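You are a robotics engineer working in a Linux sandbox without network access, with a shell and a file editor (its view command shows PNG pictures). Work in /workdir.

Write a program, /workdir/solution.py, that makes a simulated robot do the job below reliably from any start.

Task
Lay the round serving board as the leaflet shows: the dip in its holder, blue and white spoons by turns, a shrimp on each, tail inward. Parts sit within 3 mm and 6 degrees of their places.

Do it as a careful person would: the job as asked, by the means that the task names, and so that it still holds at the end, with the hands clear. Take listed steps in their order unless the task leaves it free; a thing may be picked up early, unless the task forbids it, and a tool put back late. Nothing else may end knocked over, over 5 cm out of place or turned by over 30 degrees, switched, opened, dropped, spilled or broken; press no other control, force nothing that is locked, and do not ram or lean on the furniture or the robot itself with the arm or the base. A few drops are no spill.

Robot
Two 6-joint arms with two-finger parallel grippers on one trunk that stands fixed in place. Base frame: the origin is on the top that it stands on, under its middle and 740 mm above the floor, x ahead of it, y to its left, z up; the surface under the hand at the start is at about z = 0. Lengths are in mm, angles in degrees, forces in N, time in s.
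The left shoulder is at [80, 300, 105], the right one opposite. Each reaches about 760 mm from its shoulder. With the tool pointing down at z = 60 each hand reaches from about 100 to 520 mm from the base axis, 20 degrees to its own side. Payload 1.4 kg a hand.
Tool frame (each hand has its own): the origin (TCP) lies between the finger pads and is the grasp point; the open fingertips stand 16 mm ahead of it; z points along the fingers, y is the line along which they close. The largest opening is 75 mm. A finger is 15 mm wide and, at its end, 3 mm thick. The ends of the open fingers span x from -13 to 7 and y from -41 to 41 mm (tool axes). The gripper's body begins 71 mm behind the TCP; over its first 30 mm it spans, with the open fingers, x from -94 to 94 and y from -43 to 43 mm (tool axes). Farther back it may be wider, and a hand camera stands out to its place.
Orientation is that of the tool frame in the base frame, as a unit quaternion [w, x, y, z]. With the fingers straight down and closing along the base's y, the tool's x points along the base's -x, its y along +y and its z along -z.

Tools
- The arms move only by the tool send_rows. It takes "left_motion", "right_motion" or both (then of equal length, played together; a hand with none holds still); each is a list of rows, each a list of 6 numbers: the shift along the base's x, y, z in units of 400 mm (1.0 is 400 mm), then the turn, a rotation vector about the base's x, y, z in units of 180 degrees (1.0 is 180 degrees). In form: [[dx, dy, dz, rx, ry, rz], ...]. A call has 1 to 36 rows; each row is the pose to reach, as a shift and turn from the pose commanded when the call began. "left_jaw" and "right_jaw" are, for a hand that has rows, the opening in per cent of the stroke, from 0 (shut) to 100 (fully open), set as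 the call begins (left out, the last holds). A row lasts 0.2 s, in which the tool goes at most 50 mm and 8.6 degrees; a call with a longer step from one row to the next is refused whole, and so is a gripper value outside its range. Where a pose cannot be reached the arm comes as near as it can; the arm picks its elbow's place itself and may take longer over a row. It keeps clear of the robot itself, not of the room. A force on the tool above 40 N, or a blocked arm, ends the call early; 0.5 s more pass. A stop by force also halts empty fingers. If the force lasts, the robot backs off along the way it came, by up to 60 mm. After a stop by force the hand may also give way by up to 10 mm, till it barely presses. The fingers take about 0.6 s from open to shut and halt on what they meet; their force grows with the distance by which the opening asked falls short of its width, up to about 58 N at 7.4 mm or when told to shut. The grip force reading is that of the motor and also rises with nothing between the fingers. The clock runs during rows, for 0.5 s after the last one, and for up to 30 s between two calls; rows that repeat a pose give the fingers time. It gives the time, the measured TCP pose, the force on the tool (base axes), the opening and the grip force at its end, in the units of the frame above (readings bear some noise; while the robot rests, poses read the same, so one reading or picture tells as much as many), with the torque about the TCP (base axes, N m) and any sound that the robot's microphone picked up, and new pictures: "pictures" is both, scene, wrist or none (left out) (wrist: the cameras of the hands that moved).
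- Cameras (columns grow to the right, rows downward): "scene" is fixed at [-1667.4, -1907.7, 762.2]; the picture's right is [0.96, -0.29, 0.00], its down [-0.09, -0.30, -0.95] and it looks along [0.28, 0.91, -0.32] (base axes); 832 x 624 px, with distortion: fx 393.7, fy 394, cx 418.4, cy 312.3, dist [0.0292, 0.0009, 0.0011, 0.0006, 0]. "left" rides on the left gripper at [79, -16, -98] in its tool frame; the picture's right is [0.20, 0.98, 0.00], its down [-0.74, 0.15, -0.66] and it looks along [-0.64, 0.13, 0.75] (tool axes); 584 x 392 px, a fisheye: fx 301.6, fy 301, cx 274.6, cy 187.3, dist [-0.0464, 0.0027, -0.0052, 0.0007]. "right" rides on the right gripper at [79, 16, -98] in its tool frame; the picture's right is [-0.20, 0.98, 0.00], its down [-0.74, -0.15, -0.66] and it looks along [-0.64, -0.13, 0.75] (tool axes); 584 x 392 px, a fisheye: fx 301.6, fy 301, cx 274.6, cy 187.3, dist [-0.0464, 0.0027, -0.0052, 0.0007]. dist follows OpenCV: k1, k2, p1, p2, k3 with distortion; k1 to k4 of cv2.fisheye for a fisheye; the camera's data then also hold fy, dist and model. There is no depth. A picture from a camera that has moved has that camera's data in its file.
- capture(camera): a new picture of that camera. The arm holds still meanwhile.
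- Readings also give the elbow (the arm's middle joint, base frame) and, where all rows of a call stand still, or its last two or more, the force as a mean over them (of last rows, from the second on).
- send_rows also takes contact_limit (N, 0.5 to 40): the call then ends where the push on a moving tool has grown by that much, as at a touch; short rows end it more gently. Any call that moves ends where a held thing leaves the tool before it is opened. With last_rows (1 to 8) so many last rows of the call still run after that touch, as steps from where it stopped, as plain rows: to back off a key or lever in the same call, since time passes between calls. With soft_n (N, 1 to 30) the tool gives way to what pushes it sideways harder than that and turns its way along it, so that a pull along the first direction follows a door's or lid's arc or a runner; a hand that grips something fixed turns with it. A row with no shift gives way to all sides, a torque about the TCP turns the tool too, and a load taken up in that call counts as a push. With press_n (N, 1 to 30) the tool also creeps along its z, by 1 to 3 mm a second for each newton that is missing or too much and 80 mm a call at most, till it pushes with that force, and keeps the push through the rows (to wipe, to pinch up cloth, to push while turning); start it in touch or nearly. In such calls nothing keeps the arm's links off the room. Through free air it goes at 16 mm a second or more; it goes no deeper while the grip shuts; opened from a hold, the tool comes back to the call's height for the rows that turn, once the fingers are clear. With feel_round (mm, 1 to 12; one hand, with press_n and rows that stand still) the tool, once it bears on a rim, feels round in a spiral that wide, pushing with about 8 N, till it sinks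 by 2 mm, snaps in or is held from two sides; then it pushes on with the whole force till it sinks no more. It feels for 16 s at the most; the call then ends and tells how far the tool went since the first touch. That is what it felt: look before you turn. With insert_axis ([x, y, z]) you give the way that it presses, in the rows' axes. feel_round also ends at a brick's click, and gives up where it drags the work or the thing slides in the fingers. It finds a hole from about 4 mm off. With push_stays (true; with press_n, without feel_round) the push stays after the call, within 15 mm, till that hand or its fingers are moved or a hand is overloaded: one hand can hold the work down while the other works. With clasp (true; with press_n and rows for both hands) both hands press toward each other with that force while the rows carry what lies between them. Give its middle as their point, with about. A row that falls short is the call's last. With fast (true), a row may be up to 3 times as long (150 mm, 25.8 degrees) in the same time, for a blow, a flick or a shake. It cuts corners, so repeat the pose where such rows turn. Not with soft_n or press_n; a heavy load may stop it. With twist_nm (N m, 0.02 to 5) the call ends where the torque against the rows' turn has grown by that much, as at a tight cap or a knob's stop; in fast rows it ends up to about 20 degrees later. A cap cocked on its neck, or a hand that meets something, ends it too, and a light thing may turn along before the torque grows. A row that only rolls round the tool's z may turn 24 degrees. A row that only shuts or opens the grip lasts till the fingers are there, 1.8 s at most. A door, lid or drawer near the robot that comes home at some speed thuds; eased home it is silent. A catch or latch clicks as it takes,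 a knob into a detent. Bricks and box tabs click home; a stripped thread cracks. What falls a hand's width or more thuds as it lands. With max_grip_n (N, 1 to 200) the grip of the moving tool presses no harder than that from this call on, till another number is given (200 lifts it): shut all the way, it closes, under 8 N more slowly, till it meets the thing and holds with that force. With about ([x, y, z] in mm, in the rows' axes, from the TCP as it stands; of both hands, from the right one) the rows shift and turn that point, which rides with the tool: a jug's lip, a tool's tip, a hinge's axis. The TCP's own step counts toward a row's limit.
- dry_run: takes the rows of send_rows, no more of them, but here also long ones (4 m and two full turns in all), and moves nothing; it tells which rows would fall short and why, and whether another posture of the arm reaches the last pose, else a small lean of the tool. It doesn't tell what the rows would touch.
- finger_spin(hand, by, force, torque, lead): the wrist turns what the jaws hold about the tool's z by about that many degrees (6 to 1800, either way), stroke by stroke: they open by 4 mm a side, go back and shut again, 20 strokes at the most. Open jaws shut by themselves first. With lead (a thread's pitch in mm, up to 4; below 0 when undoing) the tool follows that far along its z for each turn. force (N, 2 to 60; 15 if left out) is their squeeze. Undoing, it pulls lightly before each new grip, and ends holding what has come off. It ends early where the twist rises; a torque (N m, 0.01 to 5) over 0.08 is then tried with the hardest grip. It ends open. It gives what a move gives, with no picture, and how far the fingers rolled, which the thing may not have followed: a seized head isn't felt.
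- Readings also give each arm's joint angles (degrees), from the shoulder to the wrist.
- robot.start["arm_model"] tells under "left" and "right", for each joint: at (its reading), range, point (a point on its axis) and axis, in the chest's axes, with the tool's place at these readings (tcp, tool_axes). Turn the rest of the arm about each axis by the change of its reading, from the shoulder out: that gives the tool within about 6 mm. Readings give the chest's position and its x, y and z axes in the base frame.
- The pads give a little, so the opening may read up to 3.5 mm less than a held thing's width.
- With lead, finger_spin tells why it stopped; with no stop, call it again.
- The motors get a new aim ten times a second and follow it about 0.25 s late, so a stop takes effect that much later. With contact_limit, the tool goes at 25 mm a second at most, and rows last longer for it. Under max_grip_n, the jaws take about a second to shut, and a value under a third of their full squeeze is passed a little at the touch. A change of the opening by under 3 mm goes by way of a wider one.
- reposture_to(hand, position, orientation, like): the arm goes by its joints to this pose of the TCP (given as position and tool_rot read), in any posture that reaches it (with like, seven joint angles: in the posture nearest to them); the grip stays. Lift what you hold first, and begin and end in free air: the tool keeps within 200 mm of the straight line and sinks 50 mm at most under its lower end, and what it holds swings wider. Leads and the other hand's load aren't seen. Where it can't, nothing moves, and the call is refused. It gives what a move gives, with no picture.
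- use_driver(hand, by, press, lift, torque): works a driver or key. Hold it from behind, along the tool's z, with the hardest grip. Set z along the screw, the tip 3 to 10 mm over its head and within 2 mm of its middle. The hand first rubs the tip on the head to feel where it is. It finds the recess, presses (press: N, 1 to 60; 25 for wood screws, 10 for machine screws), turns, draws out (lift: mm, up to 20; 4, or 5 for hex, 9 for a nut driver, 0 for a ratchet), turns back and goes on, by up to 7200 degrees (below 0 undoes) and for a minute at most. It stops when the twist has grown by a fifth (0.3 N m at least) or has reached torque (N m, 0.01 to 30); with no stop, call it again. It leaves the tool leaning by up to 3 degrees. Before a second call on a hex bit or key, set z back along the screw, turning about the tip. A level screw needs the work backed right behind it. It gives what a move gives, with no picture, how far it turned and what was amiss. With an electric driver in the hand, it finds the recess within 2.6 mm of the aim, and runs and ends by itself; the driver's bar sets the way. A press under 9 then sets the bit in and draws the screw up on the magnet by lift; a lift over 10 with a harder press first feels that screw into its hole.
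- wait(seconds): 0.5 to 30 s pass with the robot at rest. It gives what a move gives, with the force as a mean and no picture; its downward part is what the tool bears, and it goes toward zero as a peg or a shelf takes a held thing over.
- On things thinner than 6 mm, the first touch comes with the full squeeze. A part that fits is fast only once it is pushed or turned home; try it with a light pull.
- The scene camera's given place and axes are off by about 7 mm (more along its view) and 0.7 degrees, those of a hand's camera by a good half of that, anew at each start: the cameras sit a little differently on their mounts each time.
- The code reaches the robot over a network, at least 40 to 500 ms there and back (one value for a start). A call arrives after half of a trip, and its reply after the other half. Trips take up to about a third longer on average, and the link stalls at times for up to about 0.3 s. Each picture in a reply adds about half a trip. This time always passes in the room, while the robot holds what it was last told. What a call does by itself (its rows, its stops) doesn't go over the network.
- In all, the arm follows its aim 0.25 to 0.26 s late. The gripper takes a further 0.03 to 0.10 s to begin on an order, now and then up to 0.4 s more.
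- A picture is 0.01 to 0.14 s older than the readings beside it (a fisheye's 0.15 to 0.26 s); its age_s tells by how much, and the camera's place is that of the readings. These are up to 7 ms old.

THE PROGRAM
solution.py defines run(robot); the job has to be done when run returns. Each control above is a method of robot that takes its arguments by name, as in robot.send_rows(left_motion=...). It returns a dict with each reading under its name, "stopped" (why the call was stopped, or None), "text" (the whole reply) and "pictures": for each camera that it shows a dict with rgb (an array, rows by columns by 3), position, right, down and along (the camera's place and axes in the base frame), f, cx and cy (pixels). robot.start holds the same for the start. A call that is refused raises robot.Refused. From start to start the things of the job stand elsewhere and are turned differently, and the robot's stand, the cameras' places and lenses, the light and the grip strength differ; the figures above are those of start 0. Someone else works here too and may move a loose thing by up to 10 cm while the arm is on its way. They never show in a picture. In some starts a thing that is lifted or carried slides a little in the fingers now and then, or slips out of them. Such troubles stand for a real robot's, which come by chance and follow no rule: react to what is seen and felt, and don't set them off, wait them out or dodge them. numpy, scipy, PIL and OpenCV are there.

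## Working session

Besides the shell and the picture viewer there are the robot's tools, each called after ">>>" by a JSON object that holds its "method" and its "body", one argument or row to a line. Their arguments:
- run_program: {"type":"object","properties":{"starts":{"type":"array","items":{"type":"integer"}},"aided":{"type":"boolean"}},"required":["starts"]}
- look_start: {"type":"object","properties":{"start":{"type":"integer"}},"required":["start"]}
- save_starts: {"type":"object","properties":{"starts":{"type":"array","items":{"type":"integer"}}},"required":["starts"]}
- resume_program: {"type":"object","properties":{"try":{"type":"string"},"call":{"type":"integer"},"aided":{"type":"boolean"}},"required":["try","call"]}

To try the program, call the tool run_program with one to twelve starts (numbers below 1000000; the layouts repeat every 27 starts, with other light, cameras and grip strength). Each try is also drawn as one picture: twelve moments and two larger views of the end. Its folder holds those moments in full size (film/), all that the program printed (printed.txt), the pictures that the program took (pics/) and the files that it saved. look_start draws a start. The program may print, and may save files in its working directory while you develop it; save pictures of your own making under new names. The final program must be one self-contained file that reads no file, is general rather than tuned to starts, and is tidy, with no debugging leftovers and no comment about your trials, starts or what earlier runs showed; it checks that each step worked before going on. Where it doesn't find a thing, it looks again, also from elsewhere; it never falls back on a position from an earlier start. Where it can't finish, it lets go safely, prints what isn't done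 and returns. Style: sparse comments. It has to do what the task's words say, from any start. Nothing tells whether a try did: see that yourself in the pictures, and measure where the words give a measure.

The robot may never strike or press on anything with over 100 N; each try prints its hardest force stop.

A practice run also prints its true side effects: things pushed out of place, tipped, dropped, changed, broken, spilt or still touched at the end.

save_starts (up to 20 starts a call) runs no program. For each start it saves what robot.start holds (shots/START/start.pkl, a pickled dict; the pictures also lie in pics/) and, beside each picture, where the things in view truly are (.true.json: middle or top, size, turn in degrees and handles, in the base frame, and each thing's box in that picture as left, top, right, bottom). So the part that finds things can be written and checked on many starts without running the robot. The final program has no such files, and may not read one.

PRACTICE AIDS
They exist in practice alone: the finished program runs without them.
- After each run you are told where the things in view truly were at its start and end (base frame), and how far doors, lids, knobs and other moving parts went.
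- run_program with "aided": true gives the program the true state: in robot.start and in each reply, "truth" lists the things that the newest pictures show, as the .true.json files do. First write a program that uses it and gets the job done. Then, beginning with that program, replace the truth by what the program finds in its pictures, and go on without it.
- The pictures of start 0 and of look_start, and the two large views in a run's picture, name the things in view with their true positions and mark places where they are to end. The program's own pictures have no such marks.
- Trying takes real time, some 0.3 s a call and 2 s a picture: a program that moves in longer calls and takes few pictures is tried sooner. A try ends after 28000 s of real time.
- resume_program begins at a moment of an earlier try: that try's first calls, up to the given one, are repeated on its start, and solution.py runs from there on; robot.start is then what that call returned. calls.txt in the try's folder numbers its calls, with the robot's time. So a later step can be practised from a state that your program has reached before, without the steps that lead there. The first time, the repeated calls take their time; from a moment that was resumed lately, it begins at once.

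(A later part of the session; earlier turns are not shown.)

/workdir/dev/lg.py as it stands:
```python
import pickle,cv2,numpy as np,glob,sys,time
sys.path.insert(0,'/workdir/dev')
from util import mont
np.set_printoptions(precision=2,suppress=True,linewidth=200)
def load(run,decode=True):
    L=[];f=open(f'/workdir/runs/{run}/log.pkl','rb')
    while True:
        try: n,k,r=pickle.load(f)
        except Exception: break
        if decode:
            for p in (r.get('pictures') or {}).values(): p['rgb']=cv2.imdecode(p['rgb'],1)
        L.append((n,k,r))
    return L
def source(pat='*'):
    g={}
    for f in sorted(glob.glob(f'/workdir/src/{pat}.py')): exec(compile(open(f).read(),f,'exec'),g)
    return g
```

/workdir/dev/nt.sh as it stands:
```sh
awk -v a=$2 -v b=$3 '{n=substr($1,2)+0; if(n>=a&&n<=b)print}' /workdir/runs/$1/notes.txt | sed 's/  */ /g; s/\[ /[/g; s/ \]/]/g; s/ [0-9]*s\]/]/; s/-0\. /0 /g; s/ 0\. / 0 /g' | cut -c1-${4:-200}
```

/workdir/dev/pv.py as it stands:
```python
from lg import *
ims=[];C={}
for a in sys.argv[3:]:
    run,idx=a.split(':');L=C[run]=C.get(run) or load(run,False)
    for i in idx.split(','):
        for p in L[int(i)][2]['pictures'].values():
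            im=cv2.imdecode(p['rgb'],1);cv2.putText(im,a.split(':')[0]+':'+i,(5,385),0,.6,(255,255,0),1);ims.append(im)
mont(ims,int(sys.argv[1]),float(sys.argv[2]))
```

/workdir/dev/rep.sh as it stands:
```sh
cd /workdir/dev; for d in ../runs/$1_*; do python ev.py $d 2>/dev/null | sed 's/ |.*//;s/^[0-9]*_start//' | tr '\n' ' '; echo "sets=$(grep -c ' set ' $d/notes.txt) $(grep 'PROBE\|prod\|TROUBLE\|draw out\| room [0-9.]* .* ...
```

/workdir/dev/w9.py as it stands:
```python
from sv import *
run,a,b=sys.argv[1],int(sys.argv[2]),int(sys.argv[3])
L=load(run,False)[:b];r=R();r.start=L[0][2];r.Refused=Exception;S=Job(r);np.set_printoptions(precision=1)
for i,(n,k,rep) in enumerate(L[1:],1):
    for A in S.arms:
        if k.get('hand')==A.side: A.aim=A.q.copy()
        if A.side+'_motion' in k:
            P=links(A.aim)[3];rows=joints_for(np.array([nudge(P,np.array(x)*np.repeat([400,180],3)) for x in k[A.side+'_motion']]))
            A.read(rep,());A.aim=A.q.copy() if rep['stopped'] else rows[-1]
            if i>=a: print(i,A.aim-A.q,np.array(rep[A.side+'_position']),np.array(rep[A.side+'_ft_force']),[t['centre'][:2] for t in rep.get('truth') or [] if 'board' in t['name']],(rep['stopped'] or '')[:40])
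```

>>> {"method": "run_program", "body": {
  "starts": [72,25,11,19,7,4,45,26],
  "aided": true
}}

```text
start 72: the program ran to its end; ended at 1204 s after 557 calls; force stops 0; side effects: none; picture: runs/029_start72/film.png
truly, at the start (base frame, mm): round serving board middle [266.0, 271.0, 12.0], turned -178.0 degrees; blue tasting spoon middle [166.0, 543.0, 17.0], turned 91.0 degrees; baked kataifi shrimp middle [282.0, -116.0, 18.0], turned 46.0 degrees; white tasting spoon middle [49.0, 654.0, 17.0], turned -1.0 degrees; baked kataifi shrimp middle [92.0, -104.0, 14.0], turned 90.0 degrees; blue tasting spoon middle [275.0, 498.0, 17.0], turned 68.0 degrees; baked kataifi shrimp middle [287.0, 95.0, 14.0], turned -5.0 degrees; white tasting spoon middle [250.0, 647.0, 17.0], turned 76.0 degrees; baked kataifi shrimp middle [384.0, -181.0, 18.0], turned -72.0 degrees; blue tasting spoon middle [366.0, 485.0, 17.0], turned 93.0 degrees; baked kataifi shrimp middle [422.0, -103.0, 18.0], turned -169.0 degrees; white tasting spoon middle [403.0, 660.0, 17.0], turned -104.0 degrees; baked kataifi shrimp middle [441.0, -165.0, 18.0], turned -78.0 degrees; copper dip holder middle [528.0, 553.0, 14.0], turned -149.0 degrees; pepper dip cup middle [434.0, 79.0, 21.0], turned 173.0 degrees; aluminium oven tray middle [372.0, -136.0, 6.0], turned -75.0 degrees
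truly, at the end (base frame, mm): round serving board middle [339.0, 268.0, 12.0], turned -177.0 degrees; blue tasting spoon middle [407.0, 163.0, 34.0], turned -58.0 degrees; baked kataifi shrimp middle [378.0, 342.0, 41.0], turned 63.0 degrees; white tasting spoon middle [283.0, 156.0, 34.0], turned -114.0 degrees; baked kataifi shrimp middle [253.0, 263.0, 41.0], turned -177.0 degrees; blue tasting spoon middle [395.0, 377.0, 34.0], turned 64.0 degrees; baked kataifi shrimp middle [424.0, 272.0, 42.0], turned 2.0 degrees; white tasting spoon middle [462.0, 274.0, 36.0], turned 3.0 degrees; baked kataifi shrimp middle [300.0, 192.0, 41.0], turned -117.0 degrees; blue tasting spoon middle [215.0, 261.0, 34.0], turned -177.0 degrees; baked kataifi shrimp middle [292.0, 339.0, 41.0], turned 123.0 degrees; white tasting spoon middle [271.0, 373.0, 34.0], turned 122.0 degrees; baked kataifi shrimp middle [385.0, 196.0, 41.0], turned -57.0 degrees; copper dip holder middle [339.0, 268.0, 31.0], turned -56.0 degrees; pepper dip cup middle [340.0, 268.0, 49.0], turned -155.0 degrees; spacer sleeve middle [85.0, -585.0, 31.0], turned -90.0 degrees
real 1644 s, cpu 249 s, 263 pics

start 25: the program ran to its end; ended at 1329 s after 605 calls; force stops 0; side effects: none; picture: runs/029_start25/film.png
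truly, at the start (base frame, mm): round serving board middle [275.0, 249.0, 12.0], turned 178.0 degrees; blue tasting spoon middle [103.0, 480.0, 17.0], turned 109.0 degrees; baked kataifi shrimp middle [122.0, -100.0, 14.0], turned -125.0 degrees; white tasting spoon middle [112.0, 624.0, 17.0], turned 35.0 degrees; baked kataifi shrimp middle [188.0, -164.0, 18.0], turned -92.0 degrees; blue tasting spoon middle [219.0, 493.0, 17.0], turned -126.0 degrees; baked kataifi shrimp middle [243.0, -66.0, 18.0], turned -94.0 degrees; white tasting spoon middle [284.0, 675.0, 17.0], turned 101.0 degrees; baked kataifi shrimp middle [244.0, -162.0, 18.0], turned -85.0 degrees; blue tasting spoon middle [329.0, 501.0, 17.0], turned 82.0 degrees; baked kataifi shrimp middle [442.0, 29.0, 14.0], turned -25.0 degrees; white tasting spoon middle [495.0, 650.0, 17.0], turned 115.0 degrees; baked kataifi shrimp middle [303.0, -160.0, 18.0], turned -91.0 degrees; copper dip holder middle [448.0, 501.0, 14.0], turned -164.0 degrees; pepper dip cup middle [409.0, -86.0, 21.0], turned -23.0 degrees; leaflet middle [607.0, 196.0, 133.0], turned -90.0 degrees
truly, at the end (base frame, mm): round serving board middle [314.0, 252.0, 12.0], turned 179.0 degrees; blue tasting spoon middle [251.0, 147.0, 34.0], turned -121.0 degrees; baked kataifi shrimp middle [271.0, 326.0, 41.0], turned 119.0 degrees; white tasting spoon middle [376.0, 145.0, 34.0], turned -60.0 degrees; baked kataifi shrimp middle [356.0, 325.0, 41.0], turned 59.0 degrees; blue tasting spoon middle [253.0, 360.0, 34.0], turned 119.0 degrees; baked kataifi shrimp middle [271.0, 180.0, 41.0], turned -122.0 degrees; white tasting spoon middle [377.0, 359.0, 34.0], turned 60.0 degrees; baked kataifi shrimp middle [356.0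, 179.0, 41.0], turned -61.0 degrees; blue tasting spoon middle [437.0, 252.0, 34.0], turned 0.0 degrees; baked kataifi shrimp middle [399.0, 252.0, 41.0], turned -2.0 degrees; white tasting spoon middle [189.0, 253.0, 34.0], turned 180.0 degrees; baked kataifi shrimp middle [228.0, 253.0, 41.0], turned 180.0 degrees; copper dip holder middle [314.0, 253.0, 31.0], turned 166.0 degrees; pepper dip cup middle [314.0, 254.0, 49.0], turned 19.0 degrees; spacer sleeve middle [85.0, -585.0, 31.0], turned -90.0 degrees
real 1854 s, cpu 334 s, 278 pics

start 11: the program ran to its end; ended at 988 s after 491 calls; force stops 0; side effects: none; picture: runs/029_start11/film.png
truly, at the start (base frame, mm): round serving board middle [264.0, -362.0, 12.0], turned -86.0 degrees; baked kataifi shrimp middle [102.0, -602.0, 18.0], turned -14.0 degrees; white tasting spoon middle [152.0, 33.0, 17.0], turned 14.0 degrees; baked kataifi shrimp middle [133.0, -756.0, 18.0], turned -23.0 degrees; blue tasting spoon middle [260.0, -125.0, 17.0], turned -113.0 degrees; baked kataifi shrimp middle [222.0, -618.0, 18.0], turned 32.0 degrees; white tasting spoon middle [261.0, 56.0, 17.0], turned 92.0 degrees; baked kataifi shrimp middle [202.0, -715.0, 18.0], turned -79.0 degrees; blue tasting spoon middle [391.0, -122.0, 17.0], turned 96.0 degrees; baked kataifi shrimp middle [419.0, -702.0, 14.0], turned 83.0 degrees; white tasting spoon middle [374.0, 89.0, 17.0], turned -10.0 degrees; baked kataifi shrimp middle [321.0, -753.0, 14.0], turned 23.0 degrees; copper dip holder middle [474.0, -77.0, 14.0], turned 32.0 degrees; pepper dip cup middle [404.0, -571.0, 21.0], turned 28.0 degrees; brass crank middle [367.0, 338.0, 17.0], turned -78.0 degrees; domed brass lid middle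 [240.0, 350.0, 12.0], turned -90.0 degrees
truly, at the end (base frame, mm): round serving board middle [280.0, -361.0, 12.0], turned -86.0 degrees; blue tasting spoon middle [289.0, -485.0, 34.0], turned -85.0 degrees; baked kataifi shrimp middle [202.0, -324.0, 41.0], turned 154.0 degrees; white tasting spoon middle [177.0, -431.0, 34.0], turned -146.0 degrees; baked kataifi shrimp middle [349.0, -313.0, 41.0], turned 34.0 degrees; blue tasting spoon middle [168.0, -307.0, 34.0], turned 155.0 degrees; baked kataifi shrimp middle [286.0, -445.0, 41.0], turned -86.0 degrees; white tasting spoon middle [391.0, -414.0, 34.0], turned -25.0 degrees; baked kataifi shrimp middle [356.0, -396.0, 41.0], turned -26.0 degrees; blue tasting spoon middle [382.0, -291.0, 34.0], turned 35.0 degrees; baked kataifi shrimp middle [210.0, -409.0, 41.0], turned -146.0 degrees; white tasting spoon middle [270.0, -237.0, 34.0], turned 95.0 degrees; baked kataifi shrimp middle [272.0, -275.0, 41.0], turned 94.0 degrees; copper dip holder middle [279.0, -361.0, 31.0], turned 23.0 degrees; pepper dip cup middle [278.0, -361.0, 49.0], turned -74.0 degrees; aluminium oven tray middle [196.0, -668.0, 6.0], turned -82.0 degrees
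real 1400 s, cpu 198 s, 235 pics

start 19: the program ran to its end; ended at 1064 s after 533 calls; force stops 0; side effects: none; picture: runs/029_start19/film.png
truly, at the start (base frame, mm): round serving board middle [278.0, -343.0, 12.0], turned 10.0 degrees; baked kataifi shrimp middle [56.0, -521.0, 14.0], turned 94.0 degrees; white tasting spoon middle [199.0, 84.0, 17.0], turned -120.0 degrees; baked kataifi shrimp middle [33.0, -757.0, 14.0], turned -144.0 degrees; blue tasting spoon middle [291.0, -108.0, 17.0], turned 81.0 degrees; baked kataifi shrimp middle [247.0, -574.0, 18.0], turned 99.0 degrees; white tasting spoon middle [292.0, 41.0, 17.0], turned 92.0 degrees; baked kataifi shrimp middle [244.0, -661.0, 18.0], turned -48.0 degrees; blue tasting spoon middle [372.0, -90.0, 17.0], turned 82.0 degrees; baked kataifi shrimp middle [352.0, -585.0, 18.0], turned -89.0 degrees; white tasting spoon middle [425.0, 71.0, 17.0], turned 143.0 degrees; baked kataifi shrimp middle [351.0, -681.0, 18.0], turned -94.0 degrees; copper dip holder middle [511.0, -50.0, 14.0], turned -6.0 degrees; pepper dip cup middle [488.0, -688.0, 21.0], turned 71.0 degrees; brass crank middle [367.0, 338.0, 17.0], turned -78.0 degrees; domed brass lid middle [240.0, 350.0, 12.0], turned -90.0 degrees
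truly, at the end (base frame, mm): round serving board middle [296.0, -340.0, 12.0], turned 11.0 degrees; blue tasting spoon middle [174.0, -365.0, 34.0], turned -168.0 degrees; baked kataifi shrimp middle [211.0, -356.0, 41.0], turned -169.0 degrees; white tasting spoon middle [255.0, -458.0, 34.0], turned -109.0 degrees; baked kataifi shrimp middle [323.0, -260.0, 41.0], turned 71.0 degrees; blue tasting spoon middle [377.0, -433.0, 34.0], turned -49.0 degrees; baked kataifi shrimp middle [239.0, -276.0, 41.0], turned 132.0 degrees; white tasting spoon middle [417.0, -316.0, 34.0], turned 11.0 degrees; baked kataifi shrimp middle [270.0, -421.0, 41.0], turned -109.0 degrees; blue tasting spoon middle [336.0, -222.0, 34.0], turned 71.0 degrees; baked kataifi shrimp middle [350.0, -404.0, 41.0], turned -49.0 degrees; white tasting spoon middle [213.0, -247.0, 34.0], turned 131.0 degrees; baked kataifi shrimp middle [378.0, -323.0, 41.0], turned 10.0 degrees; copper dip holder middle [295.0, -341.0, 31.0], turned -99.0 degrees; pepper dip cup middle [296.0, -342.0, 49.0], turned 126.0 degrees; flanged mill foot middle [290.0, 610.0, 26.0], turned -90.0 degrees
real 1477 s, cpu 214 s, 254 pics

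start 7: the program ran to its end; ended at 1294 s after 624 calls; force stops 0; side effects: none; picture: runs/029_start7/film.png
truly, at the start (base frame, mm): round serving board middle [275.0, -377.0, 12.0], turned -87.0 degrees; baked kataifi shrimp middle [45.0, -536.0, 14.0], turned -132.0 degrees; white tasting spoon middle [190.0, 118.0, 17.0], turned -161.0 degrees; baked kataifi shrimp middle [66.0, -693.0, 14.0], turned -99.0 degrees; blue tasting spoon middle [303.0, -104.0, 17.0], turned 88.0 degrees; baked kataifi shrimp middle [286.0, -646.0, 18.0], turned -96.0 degrees; white tasting spoon middle [292.0, 41.0, 17.0], turned 92.0 degrees; baked kataifi shrimp middle [284.0, -742.0, 18.0], turned -87.0 degrees; blue tasting spoon middle [404.0, -153.0, 17.0], turned 85.0 degrees; baked kataifi shrimp middle [259.0, -553.0, 14.0], turned -171.0 degrees; white tasting spoon middle [428.0, -8.0, 17.0], turned -160.0 degrees; baked kataifi shrimp middle [357.0, -723.0, 18.0], turned 82.0 degrees; copper dip holder middle [485.0, -149.0, 14.0], turned -162.0 degrees; pepper dip cup middle [450.0, -621.0, 21.0], turned -121.0 degrees; brass crank middle [367.0, 338.0, 17.0], turned -78.0 degrees; domed brass lid middle [240.0, 350.0, 12.0], turned -90.0 degrees
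truly, at the end (base frame, mm): round serving board middle [291.0, -376.0, 12.0], turned -87.0 degrees; blue tasting spoon middle [180.0, -321.0, 34.0], turned 154.0 degrees; baked kataifi shrimp middle [219.0, -424.0, 41.0], turned -147.0 degrees; white tasting spoon middle [187.0, -445.0, 34.0], turned -146.0 degrees; baked kataifi shrimp middle [361.0, -329.0, 41.0], turned 33.0 degrees; blue tasting spoon middle [297.0, -500.0, 34.0], turned -87.0 degrees; baked kataifi shrimp middle [295.0, -461.0, 41.0], turned -87.0 degrees; white tasting spoon middle [401.0, -430.0, 34.0], turned -26.0 degrees; baked kataifi shrimp middle [365.0, -413.0, 41.0], turned -26.0 degrees; blue tasting spoon middle [394.0, -308.0, 34.0], turned 33.0 degrees; baked kataifi shrimp middle [286.0, -291.0, 41.0], turned 93.0 degrees; white tasting spoon middle [283.0, -253.0, 34.0], turned 93.0 degrees; baked kataifi shrimp middle [214.0, -338.0, 41.0], turned 153.0 degrees; copper dip holder middle [290.0, -376.0, 31.0], turned 143.0 degrees; pepper dip cup middle [291.0, -376.0, 49.0], turned 32.0 degrees; flanged mill foot middle [290.0, 610.0, 26.0], turned -90.0 degrees
real 1698 s, cpu 209 s, 302 pics

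start 4: the program ran to its end; ended at 1701 s after 626 calls; force stops 0; side effects: none; picture: runs/029_start4/film.png
truly, at the start (base frame, mm): round serving board middle [264.0, -376.0, 12.0], turned -93.0 degrees; blue tasting spoon middle [95.0, -127.0, 17.0], turned -34.0 degrees; baked kataifi shrimp middle [250.0, -588.0, 18.0], turned -92.0 degrees; white tasting spoon middle [207.0, 23.0, 17.0], turned 91.0 degrees; baked kataifi shrimp middle [80.0, -775.0, 14.0], turned 121.0 degrees; blue tasting spoon middle [263.0, -123.0, 17.0], turned -89.0 degrees; baked kataifi shrimp middle [291.0, -659.0, 18.0], turned -129.0 degrees; white tasting spoon middle [318.0, 81.0, 17.0], turned 72.0 degrees; baked kataifi shrimp middle [211.0, -710.0, 18.0], turned -32.0 degrees; blue tasting spoon middle [356.0, -125.0, 17.0], turned 81.0 degrees; baked kataifi shrimp middle [338.0, -690.0, 18.0], turned -121.0 degrees; white tasting spoon middle [451.0, 67.0, 17.0], turned -34.0 degrees; baked kataifi shrimp middle [269.0, -798.0, 18.0], turned 145.0 degrees; copper dip holder middle [474.0, -77.0, 14.0], turned 75.0 degrees; pepper dip cup middle [473.0, -642.0, 21.0], turned -145.0 degrees; brass crank middle [367.0, 338.0, 17.0], turned -78.0 degrees
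truly, at the end (base frame, mm): round serving board middle [270.0, -370.0, 12.0], turned -93.0 degrees; blue tasting spoon middle [158.0, -427.0, 34.0], turned -152.0 degrees; baked kataifi shrimp middle [33.0, -608.0, 14.0], turned -41.0 degrees; white tasting spoon middle [263.0, -492.0, 34.0], turned -94.0 degrees; baked kataifi shrimp middle [80.0, -775.0, 14.0], turned 121.0 degrees; blue tasting spoon middle [275.0, -246.0, 34.0], turned 88.0 degrees; baked kataifi shrimp middle [291.0, -659.0, 18.0], turned -129.0 degrees; white tasting spoon middle [379.0, -313.0, 34.0], turned 27.0 degrees; baked kataifi shrimp middle [211.0, -710.0, 18.0], turned -32.0 degrees; blue tasting spoon middle [374.0, -437.0, 34.0], turned -33.0 degrees; baked kataifi shrimp middle [338.0, -690.0, 18.0], turned -121.0 degrees; white tasting spoon middle [275.0, -23.0, 17.0], turned -81.0 degrees; baked kataifi shrimp middle [269.0, -798.0, 18.0], turned 145.0 degrees; copper dip holder middle [269.0, -370.0, 31.0], turned 42.0 degrees; pepper dip cup middle [270.0, -370.0, 49.0], turned -149.0 degrees; aluminium oven tray middle [263.0, -699.0, 6.0], turned -123.0 degrees
Not done: 1 x white spoon not in place.
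Not done: 6 x shrimp not in place.
real 1984 s, cpu 330 s, 278 pics

start 45: the program ran to its end; ended at 1056 s after 550 calls; force stops 0; side effects: none; picture: runs/029_start45/film.png
truly, at the start (base frame, mm): round serving board middle [266.0, 271.0, 12.0], turned -178.0 degrees; blue tasting spoon middle [166.0, 543.0, 17.0], turned 91.0 degrees; baked kataifi shrimp middle [282.0, -116.0, 18.0], turned 46.0 degrees; white tasting spoon middle [49.0, 654.0, 17.0], turned -1.0 degrees; baked kataifi shrimp middle [92.0, -104.0, 14.0], turned 90.0 degrees; blue tasting spoon middle [275.0, 498.0, 17.0], turned 68.0 degrees; baked kataifi shrimp middle [287.0, 95.0, 14.0], turned -5.0 degrees; white tasting spoon middle [250.0, 647.0, 17.0], turned 76.0 degrees; baked kataifi shrimp middle [384.0, -181.0, 18.0], turned -72.0 degrees; blue tasting spoon middle [366.0, 485.0, 17.0], turned 93.0 degrees; baked kataifi shrimp middle [422.0, -103.0, 18.0], turned -169.0 degrees; white tasting spoon middle [403.0, 660.0, 17.0], turned -104.0 degrees; baked kataifi shrimp middle [441.0, -165.0, 18.0], turned -78.0 degrees; copper dip holder middle [528.0, 553.0, 14.0], turned -149.0 degrees; pepper dip cup middle [434.0, 79.0, 21.0], turned 173.0 degrees; aluminium oven tray middle [372.0, -136.0, 6.0], turned -75.0 degrees
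truly, at the end (base frame, mm): round serving board middle [302.0, 271.0, 12.0], turned -177.0 degrees; blue tasting spoon middle [358.0, 382.0, 34.0], turned 64.0 degrees; baked kataifi shrimp middle [340.0, 347.0, 41.0], turned 63.0 degrees; white tasting spoon middle [246.0, 162.0, 34.0], turned -117.0 degrees; baked kataifi shrimp middle [216.0, 264.0, 41.0], turned -176.0 degrees; blue tasting spoon middle [369.0, 167.0, 34.0], turned -57.0 degrees; baked kataifi shrimp middle [386.0, 277.0, 41.0], turned 3.0 degrees; white tasting spoon middle [425.0, 280.0, 34.0], turned 4.0 degrees; baked kataifi shrimp middle [264.0, 195.0, 41.0], turned -117.0 degrees; blue tasting spoon middle [177.0, 264.0, 34.0], turned -177.0 degrees; baked kataifi shrimp middle [254.0, 341.0, 41.0], turned 123.0 degrees; white tasting spoon middle [235.0, 374.0, 34.0], turned 123.0 degrees; baked kataifi shrimp middle [348.0, 199.0, 41.0], turned -58.0 degrees; copper dip holder middle [303.0, 271.0, 31.0], turned 123.0 degrees; pepper dip cup middle [302.0, 271.0, 49.0], turned -152.0 degrees; spacer sleeve middle [85.0, -585.0, 31.0], turned -90.0 degrees
real 1222 s, cpu 132 s, 252 pics

start 26: the program ran to its end; ended at 1112 s after 498 calls; force stops 0; side effects: none; picture: runs/029_start26/film.png
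truly, at the start (base frame, mm): round serving board middle [327.0, 239.0, 12.0], turned -98.0 degrees; blue tasting spoon middle [107.0, 481.0, 17.0], turned 84.0 degrees; baked kataifi shrimp middle [160.0, -1.0, 18.0], turned -89.0 degrees; white tasting spoon middle [103.0, 632.0, 17.0], turned 5.0 degrees; baked kataifi shrimp middle [136.0, -107.0, 18.0], turned -62.0 degrees; blue tasting spoon middle [282.0, 486.0, 17.0], turned 67.0 degrees; baked kataifi shrimp middle [221.0, -6.0, 18.0], turned -100.0 degrees; white tasting spoon middle [248.0, 649.0, 17.0], turned 91.0 degrees; baked kataifi shrimp middle [323.0, -274.0, 14.0], turned 20.0 degrees; blue tasting spoon middle [471.0, 530.0, 17.0], turned 63.0 degrees; baked kataifi shrimp middle [277.0, -10.0, 18.0], turned -92.0 degrees; white tasting spoon middle [499.0, 682.0, 17.0], turned -40.0 degrees; baked kataifi shrimp middle [471.0, -194.0, 14.0], turned 138.0 degrees; copper dip holder middle [582.0, 508.0, 14.0], turned 107.0 degrees; pepper dip cup middle [375.0, -36.0, 21.0], turned -151.0 degrees; aluminium oven tray middle [216.0, -54.0, 6.0], turned -94.0 degrees
truly, at the end (base frame, mm): round serving board middle [327.0, 239.0, 12.0], turned -98.0 degrees; blue tasting spoon middle [214.0, 192.0, 34.0], turned -157.0 degrees; baked kataifi shrimp middle [248.0, 207.0, 41.0], turned -158.0 degrees; white tasting spoon middle [228.0, 315.0, 34.0], turned 143.0 degrees; baked kataifi shrimp middle [404.0, 272.0, 41.0], turned 22.0 degrees; blue tasting spoon middle [343.0, 362.0, 34.0], turned 82.0 degrees; baked kataifi shrimp middle [337.0, 324.0, 41.0], turned 82.0 degrees; white tasting spoon middle [310.0, 117.0, 34.0], turned -98.0 degrees; baked kataifi shrimp middle [259.0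, 291.0, 41.0], turned 142.0 degrees; blue tasting spoon middle [424.0, 165.0, 34.0], turned -37.0 degrees; baked kataifi shrimp middle [392.0, 188.0, 41.0], turned -38.0 degrees; white tasting spoon middle [440.0, 286.0, 34.0], turned 22.0 degrees; baked kataifi shrimp middle [315.0, 156.0, 41.0], turned -98.0 degrees; copper dip holder middle [327.0, 239.0, 31.0], turned 11.0 degrees; pepper dip cup middle [327.0, 239.0, 49.0], turned 21.0 degrees; spacer sleeve middle [85.0, -585.0, 31.0], turned -90.0 degrees
real 1617 s, cpu 285 s, 244 pics
```

```bash
cd /workdir/dev; sh rep.sh 029 14; grep -h " left [0-9-]\|room" ../runs/029_start72/notes.txt | sed 's/  */ /g' | cut -c1-200
```

```text
11 n=14 alt worst 2.7 mm 1 deg sets=14 79 room 63.42 [15. 0.9 -0. ] [14.8 0. 0. |206 held thing left tool|206 blue spoon is not in fingers|
19 n=14 alt worst 2.1 mm 1 deg sets=14 97 room 66.8 [17.5 2.7 0.1] [17.9 0. 0. ]|97 prod -18.63 left [222.2 326.6 19. ] [2|142 draw out [-20. -34.6 0. ] 363.14 185.|
25 n=14 alt worst 2.4 mm 1 deg sets=14 102 room 42.73 [12.6 1.3 0.1] [12.4 0. 0.|132 room 69.08 [26.4 1.6 -0. ] [39.1 0. 0|237 held thing left tool|238 blue spoon is not in fingers|
26 n=14 alt worst 2.2 mm 1 deg sets=14 280 held thing left tool|281 white spoon is not in fingers|
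4 n=7 alt worst 2.2 mm 1 deg sets=9 114 room 61.44 [5.6 5.4 0. ] [8.6 7.2 0. |234 blue spoon is not where it was|305 white spoon is not where it was|547 prod -17.77 left [423.9 120.3 19. ] [|624 white spoon is not where it was|
45 n=14 alt worst 3.0 mm 1 deg sets=14 118 room 44.14 [18.7 1.7 0. ] [20.3 0. 0.|148 room 60.64 [16.5 -1.4 -0. ] [37.4 0. |
7 n=14 alt worst 2.3 mm 1 deg sets=14 98 room 61.17 [14.7 0.9 0.1] [16.1 0. 0. |178 blue spoon is not where it was|372 white spoon does not go into its plac|
72 n=14 alt worst 2.1 mm 3 deg sets=15 88 held thing left tool|89 blue spoon is not in fingers|124 room 97.46 [72.9 -2.9 0. ] [57.5 0. 0|
[93 286s] make room 25.49 [40. 0. 0.] [-18.7 -6. 41.4 54.1 0.2 55.9] [0.4 0.4 0.4 0.4 0.4 0.5] est-true [-6.4 -1.1 -1.1] yaw 0.2 tilt 0.1/0 z [0.0, 23.0]
[96 294s] left 58.61 [-0.6 1.4 -0.1] [ 0. -0.2 0.1 -0.2 -0.2 -0.1]
[97 295s] left 55.74 [ 2.3 0.4 -0.2] [ 0.2 0.5 -0.7 -0.4 -0.3 0.3]
[98 296s] left 48.62 [ 9.4 -0. 0.2] [ 0.2 0.4 -0.6 -0.4 -0.4 0.6]
[99 298s] left 42.94 [15.1 -0.8 0.3] [ 0.5 0.4 -0.6 -0.8 -0.4 0.9]
[100 299s] left 42.31 [15.7 -0.4 0.2] [ 0.5 0.7 -0.9 -2. 0.2 0.9]
[101 300s] left 41.81 [16.2 -0. 0.2] [ 0.3 0.6 -0.9 -3.5 0.9 0.9]
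[102 302s] left 41.54 [16.5 0.1 0.5] [ 0.3 0.5 -0.7 -5.3 1.5 0.9]
[103 303s] left 41.09 [16.9 0. 0.5] [ 0.2 0.4 -0.7 -6.9 2.1 1. ]
[104 304s] left 40.76 [17.2 0.1 0.5] [ 0.2 0.5 -0.7 -8.5 2.7 1.1]
[105 306s] left 40.57 [17.4 0.1 0.5] [ 0.2 0.5 -0.8 -10. 3.3 1.3]
[106 307s] left 40.18 [17.8 0.2 0.4] [ 0.2 0.6 -0.9 -11.5 3.7 1.6]
[107 309s] left 39.72 [18.3 0.5 0.2] [ 0.3 0.7 -1.1 -12.9 4.1 1.8]
[108 310s] left 38.83 [19.2 0.8 0.4] [ 0.4 0.8 -1.3 -14.2 4.3 2.1]
[109 311s] left 35.31 [22.7 1.1 0.3] [ 0.6 0.9 -1.5 -14.9 4.1 2.3]
[110 313s] left 31.71 [26.3 0.9 0.3] [ 0.8 0.9 -1.5 -15.7 3.8 2.6]
[111 314s] left 25.88 [32.1 1.1 0.7] [ 1. 1.1 -1.7 -15.9 3.3 2.9]
[112 315s] left 16.84 [41.2 2. 0.8] [ 0.7 1.1 -1.7 -15.7 2.8 2.7]
[113 317s] left 9.14 [48.9 2.2 0.9] [ 0.7 1.5 -2. -15.5 2.1 2.4]
[114 318s] left -17.49 [75.5 0.3 0.8] [ 0.3 1. -1.2 -11.8 0.9 2.5]
[124 339s] room 97.46 [72.9 -2.9 0. ] [57.5 0. 0. ] 62.94 est-true [-4.1 5.1 -1.1] yaw -0.1 tilt 0.0/0 z [0.0, 23.0]
```

```bash
cd /workdir/dev && grep -h "plan\|deliver\|TROUBLE\|prod\|room\|inspect" ../runs/029_start4/notes.txt | sed 's/  */ /g' | cut -c1-170 | head -70; cat ev.py
```

```text
[77 310s] deliver None [ 42.2 -623.2 13.5] [-87.2 21. 12.5 58. 0.9 -42.9]
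[86 327s] make room 55.67 [10. 8.4 0. ] [-23.3 2.7 33.4 55.2 1.1 13.7] [0.4 0.4 0.4 inf inf inf] est-true [-0.3 -9.2 -1.1] yaw -1.1 tilt 0.0/0 z [0.0, 23.0]
[114 381s] room 61.44 [5.6 5.4 0. ] [8.6 7.2 0. ] 26.24 est-true [-1. -9.6 -1.1] yaw -0.8 tilt 0.0/0 z [0.0, 23.0]
[114 381s] plan holder [484. -89.6 -0. ] seat 0 5.71
[130 410s] deliver 0 [ 273.3 -379. 17. ] [ 2.7 -13.1 50. 51.7 -14.4 -97.1]
[156 455s] inspect board 0.98 [ 0.2 0.1 -0. 0. -0. 0. ]
[156 455s] inspect holder 0 0.98 0.98 free -0.48 1.0 fault 0.16 [-0.3 0.6 -0. ] | err [0.5 0.4 0. ] yaw 0.0 true tilt 0 z [17.0, 45.0]
[156 455s] plan dip [ 472.1 -655.4 0. ] seat 0 6.93
[170 482s] deliver 0 [ 273.5 -378.9 28. ] [-17.5 -22.9 45.6 44.9 -4.7 17.1]
[202 538s] inspect board 0.98 [ 0.2 -0.4 0. 0. 0. -0. ]
[202 538s] inspect holder 0 0.91 0.89 free 1.01 2.13 fault 0.22 [-0.3 0.8 -0. ] | err [0.3 0.6 0. ] yaw 0.0 true tilt 0 z [17.0, 45.0]
[202 538s] inspect dip 0 0.99 0.99 free -0.49 0.13 fault 0.13 [0.5 0.2 0. ] | err [ 0.4 0.4 -0.5] yaw 0.0 true tilt 0 z [28.0, 69.0]
[202 538s] plan blue spoon [ 359.8 -160.6 0. ] seat 5 5.26
[214 560s] deliver 5 [ 355.1 -433.6 17. ] [-24.6 22.7 7. 61.5 1.2 11.2]
[232 589s] plan blue spoon [284.9 -82.8 3. ] seat 1 4.62
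[234 596s] TROUBLE Astray('the blue spoon is not where it was')
[239 606s] plan blue spoon [ 271.5 -104.6 -0. ] seat 1 4.56
[249 626s] deliver 1 [ 280. -281.3 17. ] [-4.8 -8.9 42.6 57.5 1. 91.5]
[263 652s] plan blue spoon [ 81.6 -117.4 -0. ] seat 3 5.81
[265 657s] TROUBLE Astray('the blue spoon is not where it was')
[269 668s] plan blue spoon [159.1 -92.7 0. ] seat 3 5.51
[279 686s] deliver 3 [ 185.7 -422.4 17. ] [-26. -9.6 45. 60.6 -5. -50.2]
[299 728s] inspect board 0.96 [-0.3 0.1 -0. 0. -0. 0.1]
[303 742s] inspect blue spoon 5 0.97 0.97 free -0.45 1.44 fault 0.23 [0.6 0. 0.3] | err [-0.7 -1.7 0. ] yaw 0.3 true tilt 0 z [17.0, 51.0]
[303 742s] inspect blue spoon 1 0.93 0.93 free 0.56 1.83 fault 0.52 [1.3 0.4 0. ] | err [2.7 0.5 0. ] yaw -1.0 true tilt 0 z [17.0, 51.0]
[303 742s] inspect holder 0 0.84 0.84 free -0.33 1.23 fault 0.23 [-0.4 0.8 0. ] | err [0.3 0.5 0. ] yaw 0.0 true tilt 0 z [17.0, 45.0]
[303 742s] inspect blue spoon 3 0.95 0.95 free 0.17 0.53 fault 0.64 [ 1.2 -1.3 0.4] | err [-0.3 2.8 0. ] yaw -0.6 true tilt 0 z [17.0, 51.0]
[303 742s] inspect dip 0 0.99 0.99 free -0.48 0.63 fault 0.15 [0.6 0.2 0. ] | err [ 0.4 0.5 -0.5] yaw 0.0 true tilt 0 z [28.0, 69.0]
[303 742s] plan white spoon [228. 9.4 6.1] seat 4 6.19
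[305 750s] TROUBLE Astray('the white spoon is not where it was')
[311 769s] plan white spoon [227.1 4. -0. ] seat 4 6.36
[324 800s] deliver 4 [ 267.2 -476.8 17. ] [-46.2 8.9 24.6 57.7 1.2 48.7]
[338 827s] plan white spoon [326.6 65.6 -0. ] seat 0 6.42
[340 834s] TROUBLE Astray('the white spoon is not where it was')
[346 854s] plan white spoon [327.7 65.5 0. ] seat 0 6.42
[349 869s] TROUBLE Astray('the white spoon is not where it was')
[355 889s] plan white spoon [327.9 65.8 0. ] seat 0 6.43
[358 904s] TROUBLE Astray('the white spoon is not where it was')
[364 923s] plan white spoon [326. 64.9 0. ] seat 0 6.4
[367 936s] TROUBLE Astray('the white spoon is not where it was')
[373 956s] plan white spoon [328. 65.9 0. ] seat 0 6.43
[376 971s] TROUBLE Astray('the white spoon is not where it was')
[382 990s] plan white spoon [326.6 65.3 0. ] seat 0 6.41
[385 1003s] TROUBLE Astray('the white spoon is not where it was')
[391 1024s] plan white spoon [328.1 66.1 0. ] seat 0 6.44
[394 1039s] TROUBLE Astray('the white spoon is not where it was')
[400 1060s] plan white spoon [326.7 65.6 -0. ] seat 0 6.42
[403 1075s] TROUBLE Astray('the white spoon is not where it was')
[409 1094s] plan white spoon [326.9 65.7 0. ] seat 0 6.42
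[412 1110s] TROUBLE Astray('the white spoon is not where it was')
[418 1130s] plan white spoon [326.9 65.5 0. ] seat 0 6.42
[421 1146s] TROUBLE Astray('the white spoon is not where it was')
[427 1166s] plan white spoon [328.1 66. 0. ] seat 0 6.43
[430 1181s] TROUBLE Astray('the white spoon is not where it was')
[436 1203s] plan white spoon [326.5 66. -0. ] seat 0 6.42
[439 1218s] TROUBLE Astray('the white spoon is not where it was')
[445 1239s] plan white spoon [328.3 66.1 0. ] seat 0 6.44
[448 1255s] TROUBLE Astray('the white spoon is not where it was')
[454 1275s] plan white spoon [327.4 65.6 0. ] seat 0 6.42
[457 1289s] TROUBLE Astray('the white spoon is not where it was')
[463 1310s] plan white spoon [327.7 65. -0. ] seat 0 6.41
[466 1326s] TROUBLE Astray('the white spoon is not where it was')
[472 1348s] plan white spoon [326.4 65.1 -0. ] seat 0 6.41
[485 1377s] deliver 0 [ 361.4 -335.6 17. ] [ -3.4 9.6 22.9 50.6 4.7 -27.5]
[511 1427s] inspect board 0.92 [-0.3 0.1 -0. 0. -0. 0.1]
[511 1427s] inspect white spoon 0 0.39 0.6 free 4.36 14.47 fault 2.41 [-11.4 3.8 -3.5] | err [-0. 1.7 -0. ] yaw 5.1 true tilt 19 z [-3.0, 68.0]
[511 1427s] inspect white spoon 4 0.86 0.85 free -0.2 0.96 fault 0.8 [-1.5 -0.9 -1.2] | err [-2.2 0.3 0. ] yaw -0.2 true tilt 0 z [17.0, 51.0]
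[511 1427s] inspect blue spoon 5 0.95 0.96 free 0.49 1.29 fault 0.26 [ 0.7 -0.1 0.1] | err [-0.7 -1.9 0. ] yaw 0.1 true tilt 0 z [17.0, 51.0]
[511 1427s] inspect holder 0 0.88 0.89 free 0.23 2.1 fault 0.17 [-0.3 0.6 -0. ] | err [0.4 0.4 0. ] yaw 0.0 true tilt 0 z [17.0, 45.0]
[511 1427s] inspect blue spoon 3 0.94 0.94 free -0.04 0.84 fault 0.72 [ 1.4 -1.3 0.3] | err [-1.5 2.6 0. ] yaw -0.7 true tilt 0 z [17.0, 51.0]
"""end state against the places: ev.py RUN... (aided logs) or ev.py - (compact text on stdin)"""
import sys,re,numpy as np
def wrap(a,p=360): return (a+p/2)%p-p/2
def grade(name,T):
    B=[t for t in T if t[0]=='B'][0];c=np.array(B[1:3]);out=[];worst=[0,0];seats={}
    for k,x,y,z,yaw,*tilt in T:
        p=np.array([x,y])-c
        if k=='B' or np.hypot(*p)>140: continue
        if k in 'hd': d=np.hypot(*p);a=0;dz=z-{'h':31,'d':49}[k];s=0
        else:
            s=round((np.degrees(np.arctan2(p[1],p[0]))-B[4])/60)%6;h=np.radians(B[4]+60*s);r=84.5 if k=='s' else 123.5
            d=np.hypot(*(p-r*np.array([np.cos(h),np.sin(h)])));a=wrap(yaw-B[4]-60*s);dz=z-(41 if k=='s' else 34)
        a=np.hypot(a,tilt[0] if tilt else 0);d=np.hypot(d,dz);seats.setdefault(k,[]).append(s)
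        worst=[max(worst[0],d),max(worst[1],a)];out.append('%s%d:%.1f/%.0f'%(k,s,d,a))
    alt=len({(s+(k=='w'))%2 for k in 'bw' for s in seats.get(k,[])})==1
    print(name,'n=%d'%len(out),'alt' if alt else 'NOT-ALT','worst %.1f mm %.0f deg'%tuple(worst),'|',*sorted(out))
if sys.argv[1]=='-':
    for l in sys.stdin:
        if ':' in l:
            n,r=l.split(':');grade(n,[(e.split()[0],*map(float,e.split()[1:])) for e in r.split(';')])
else:
    from lg import load
    K={'board':'B','blue tasting':'b','white tasting':'w','shrimp':'s','holder':'h','dip cup':'d'}
    for run in sys.argv[1:]:
        run=run.rstrip('/').split('/')[-1];L=[r for n,k,r in load(run,False) if r.get('pictures')][-4:];T=[]
        for r in L[::-1]:
            for t in r.get('truth') or []:
                k=next((v for w,v in K.items() if w in t['name']),None)
                if k and not any(e[0]==k and np.hypot(e[1]-t['centre'][0],e[2]-t['centre'][1])<10 for e in T): T.append((k,*t['centre'],t['yaw'],t['tilt']))
        grade(run,T)
```

```bash
cd /workdir/dev && for s in 25 45 11 19 7 4; do echo $s; grep -h "  left [0-9-]" ../runs/029_start$s/notes.txt | sed 's/[][]/ /g' | awk '{printf "%.0f/%.0f ", $5, -$11}'; echo; done; python w9.py 029_start72 96 116
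```

```text
25
0/0 2/1 11/1 14/1 15/2 15/4 16/5 16/7 16/8 17/10 17/11 18/13 20/14 21/15 24/16 30/16 -2/0 3/0 9/0 14/1 15/2 16/4 16/5 16/7 17/8 17/10 17/11 18/12 18/14 20/15 25/16 33/16 41/15 45/15 
45
-0/0 2/0 9/0 14/1 15/2 15/4 16/5 16/6 16/8 16/9 17/11 20/12 23/13 27/14 30/15 34/15 38/16 -0/0 2/1 5/1 14/1 15/2 15/4 16/6 16/7 16/8 17/10 17/11 18/13 20/14 26/14 33/14 35/15 35/15 35/16 
11
-1/0 2/1 7/1 10/2 15/3 15/4 16/6 16/7 16/9 17/10 17/12 17/13 18/14 21/15 25/16 32/16 33/17 
19
-0/0 2/1 9/1 14/1 16/2 16/4 16/5 17/6 17/8 17/9 18/11 19/12 22/13 29/14 33/14 36/14 
7
-1/0 1/0 6/1 11/2 15/2 15/4 16/5 16/7 16/8 17/10 17/11 18/12 21/13 24/14 31/14 33/15 34/16 
4
-1/0 0/0 5/1 12/1 13/1 13/2 14/3 14/4 15/4 18/6 19/6 20/7 20/8 20/9 21/10 
96 [ 0.  -0.2  0.1 -0.2 -0.2 -0.1] [265.3 270.9  33.7] [ 0.   0.9 -1.3] [[266.0, 271.0]] 
97 [ 0.2  0.5 -0.7 -0.4 -0.3  0.3] [268.3 270.9  33.7] [-4.   0.4 -0.7] [[266.0, 271.0]] 
98 [ 0.2  0.4 -0.6 -0.4 -0.4  0.6] [275.4 270.4  34. ] [-2.3  0.3 -0.6] [[266.0, 271.0]] 
99 [ 0.5  0.4 -0.6 -0.8 -0.4  0.9] [280.9 269.7  34.1] [-3.4  0.2 -0.8] [[266.0, 271.0]] 
100 [ 0.5  0.7 -0.9 -2.   0.2  0.9] [281.5 270.3  33.9] [-4.2 -0.2  1. ] [[266.0, 271.0]] 
101 [ 0.3  0.6 -0.9 -3.5  0.9  0.9] [282.  270.6  33.9] [-5.7 -0.7  1. ] [[266.0, 271.0]] 
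102 [ 0.3  0.5 -0.7 -5.3  1.5  0.9] [282.3 270.8  34.2] [-5.  -1.6  2.1] [[266.0, 271.0]] 
103 [ 0.2  0.4 -0.7 -6.9  2.1  1. ] [282.7 270.7  34.2] [-6.8 -0.3  2.9] [[266.0, 271.0]] 
104 [ 0.2  0.5 -0.7 -8.5  2.7  1.1] [283.  270.6  34.3] [-6.9 -1.5  3.1] [[266.0, 271.0]] 
105 [  0.2   0.5  -0.8 -10.    3.3   1.3] [283.2 270.6  34.2] [-8.9 -0.4  3.7] [[266.0, 271.0]] 
106 [  0.2   0.6  -0.9 -11.5   3.7   1.6] [283.5 270.6  34.2] [-9.  -0.9  5.3] [[266.0, 271.0]] 
107 [  0.3   0.7  -1.1 -12.9   4.1   1.8] [283.9 270.7  33.9] [-10.9   0.    5.7] [[266.0, 271.0]] 
108 [  0.4   0.8  -1.3 -14.2   4.3   2.1] [284.9 271.1  34. ] [-9.7 -1.5  5.6] [[267.0, 271.0]] 
109 [  0.6   0.9  -1.5 -14.9   4.1   2.3] [288.5 271.4  34. ] [-10.4  -1.1   7.7] [[270.0, 271.0]] 
110 [  0.8   0.9  -1.5 -15.7   3.8   2.6] [292.  271.2  34. ] [-12.7   0.3   3.7] [[274.0, 271.0]] 
111 [  1.    1.1  -1.7 -15.9   3.3   2.9] [297.8 271.8  34.5] [-13.7  -1.1   7.2] [[280.0, 271.0]] 
112 [  0.7   1.1  -1.7 -15.7   2.8   2.7] [307.  272.7  34.4] [-13.4  -0.6   6.9] [[289.0, 272.0]] 
113 [  0.7   1.5  -2.  -15.5   2.1   2.4] [314.6 272.8  34.7] [-14.8   0.6   8.3] [[296.0, 272.0]] 
114 [  0.3   1.   -1.2 -11.8   0.9   2.5] [341.3 270.9  34.4] [-8.9  1.7  4.2] [[325.0, 270.0]] 
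115 [-0.  -0.2  0.2  0.7 -0.4 -0.4] [328.  270.6  33.5] [-0.1 -0.1  0.7] [[339.0, 268.0]] 
```

```bash
cd /workdir/dev && sh nt.sh 029_start4 0 60 260 | head -30;  sh nt.sh 029_start4 303 350 170 | grep -v gauge
```

```text
[303] inspect blue spoon 5 0.97 0.97 free -0.45 1.44 fault 0.23 [0.6 0 0.3] | err [-0.7 -1.7 0.] yaw 0.3 true tilt 0 z [17.0, 51.0]
[303] inspect blue spoon 1 0.93 0.93 free 0.56 1.83 fault 0.52 [1.3 0.4 0.] | err [2.7 0.5 0.] yaw -1.0 true tilt 0 z [17.0, 51.0]
[303] inspect holder 0 0.84 0.84 free -0.33 1.23 fault 0.23 [-0.4 0.8 0.] | err [0.3 0.5 0.] yaw 0.0 true tilt 0 z [17.0, 45.0]
[303] inspect blue spoon 3 0.95 0.95 free 0.17 0.53 fault 0.64 [1.2 -1.3 0.4] | err [-0.3 2.8 0.] yaw -0.6 true tilt 0 z [17.0, 51.0]
[303] inspect dip 0 0.99 0.99 free -0.48 0.63 fault 0.15 [0.6 0.2 0.] | err [0.4 0.5 -0.5] yaw 0.0 true tilt 0 z [28.0, 69.0]
[303] plan white spoon [228. 9.4 6.1] seat 4 6.19
[303] fetch right [0 0 -0.] [65. 25.9 4.3 58.3 2.9 -25.8]
[305] locate 1 0.09 [0. 0 0. 0 0 -0.] est-true [10.3 -20.2 7.4] yaw 1.9 tilt 2.8/0 z [0.0, 34.0]
[305] TROUBLE Astray('the white spoon is not where it was')
[311] plan white spoon [227.1 4. -0.] seat 4 6.36
[311] fetch right [0 0 -0.] [65.2 27.9 3.2 60.1 1.9 -24.9]
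[314] locate 1 0.41 [-8.3 -10. -1.7 -0.1 0 -1.4] est-true [-3.3 -11.5 -1.7] yaw -0.3 tilt 0.1/0 z [0.0, 34.0]
[316] locate 1 0.81 [0 2.5 -1.4 0 0.1 0.1] est-true [-0.8 -11.5 -3.2] yaw -0.2 tilt 0.1/0 z [0.0, 34.0]
[316] miss 25 [-0.8 3.3 -0.9 0.3 0.1 0.1]
[318] locate 1 0.61 [1.2 0.4 1.1 0 0 0.6] est-true [-0.6 -12.4 -2.1] yaw 0.4 tilt 0.1/0 z [0.0, 34.0]
[318] miss 0 [-0.2 2. 1.3 0.3 0 0.6]
[320] locate 1 0.68 [-0.4 0.4 0.3 0 0 -0.3] est-true [-0.1 -12.1 -1.8] yaw 0.1 tilt 0.1/0 z [0.0, 34.0]
[320] miss 0 [-0.4 1.6 1.3 0.1 0 0.1]
[322] closed 42.8 0.63 [-0.3 0.7 0.4 0 -0.3 -0.8] est-true [-2. -11.2 -1.7] yaw -2.8 tilt 0.3/0 z [0.0, 34.0]
[324] deliver 4 [267.2 -476.8 17.] [-46.2 8.9 24.6 57.7 1.2 48.7]
[326] board 0.36 0.89 [] [1.1 -0.1 -0.2 0.1 -0.1 -0.1] | err [-2.7 -0.3 -2.3] yaw -0.8 true tilt 1 z [79.0, 115.0]
[328] board 0.16 0.91 [] [0.6 -0.4 -0.2 0.1 0 0.1] | err [-1.8 -0.1 -2.7] yaw -0.6 true tilt 2 z [27.0, 66.0]
[328] miss [0.3 -1.2 -10.3 0 -0.2 -0.4]
[330] board 0.15 0.91 [] [0.7 -0.8 -0.1 0.1 0 0.1] | err [-1.9 -0.3 -2.3] yaw -0.6 true tilt 2 z [26.0, 65.0]
[330] miss [0.4 -1. -8.7 -0.1 -0.4 -0.4]
[332] board 0.18 0.9 [] [0.8 -0.7 -0.1 0.1 0 0.] | err [-1.8 -0.2 -2.1] yaw -0.6 true tilt 2 z [25.0, 64.0]
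[332] miss [0.1 0 -7.9 0.1 -0.4 -0.4]
[334] board 0.17 0.91 [] [0.6 -0.5 -0.2 0.1 0 0.2] | err [-2.4 -0.4 -2.4] yaw -0.3 true tilt 3 z [17.0, 57.0]
[334] miss [-0.1 -0.1 -0.8 -0.6 -1. 0.3]
[338] set 0.96 [-0.6 1.4 -0.2 0.1 0 -1.2] | err [-1.9 0.2 -0.2] yaw -0.2 true tilt 0 z [17.0, 51.0]
[338] plan white spoon [326.6 65.6 -0.] seat 0 6.42
[338] fetch right [0 0 -8.] [55.4 45.7 -26.7 64.5 4.3 -15.1]
[340] locate 1 0.35 [-0.2 -6.1 -2.2 -0.1 0.1 -2.2] est-true [8.4 -15.1 -2.2] yaw -1.6 tilt 0.1/0 z [0.0, 34.0]
[340] TROUBLE Astray('the white spoon is not where it was')
[346] plan white spoon [327.7 65.5 0.] seat 0 6.42
[346] fetch right [0 0 -8.] [55.3 45.9 -27.1 64.7 4.2 -14.8]
[349] locate 1 0.32 [0.1 -6.2 -2.1 -0.1 0.1 -1.9] est-true [8.7 -16.5 -2.1] yaw -1.6 tilt 0.1/0 z [0.0, 34.0]
[349] TROUBLE Astray('the white spoon is not where it was')
```

```bash
cd /workdir/dev && python pv.py 3 0.8 029_start4:305,340,348,349,357,358
```

```text
(no output)
```

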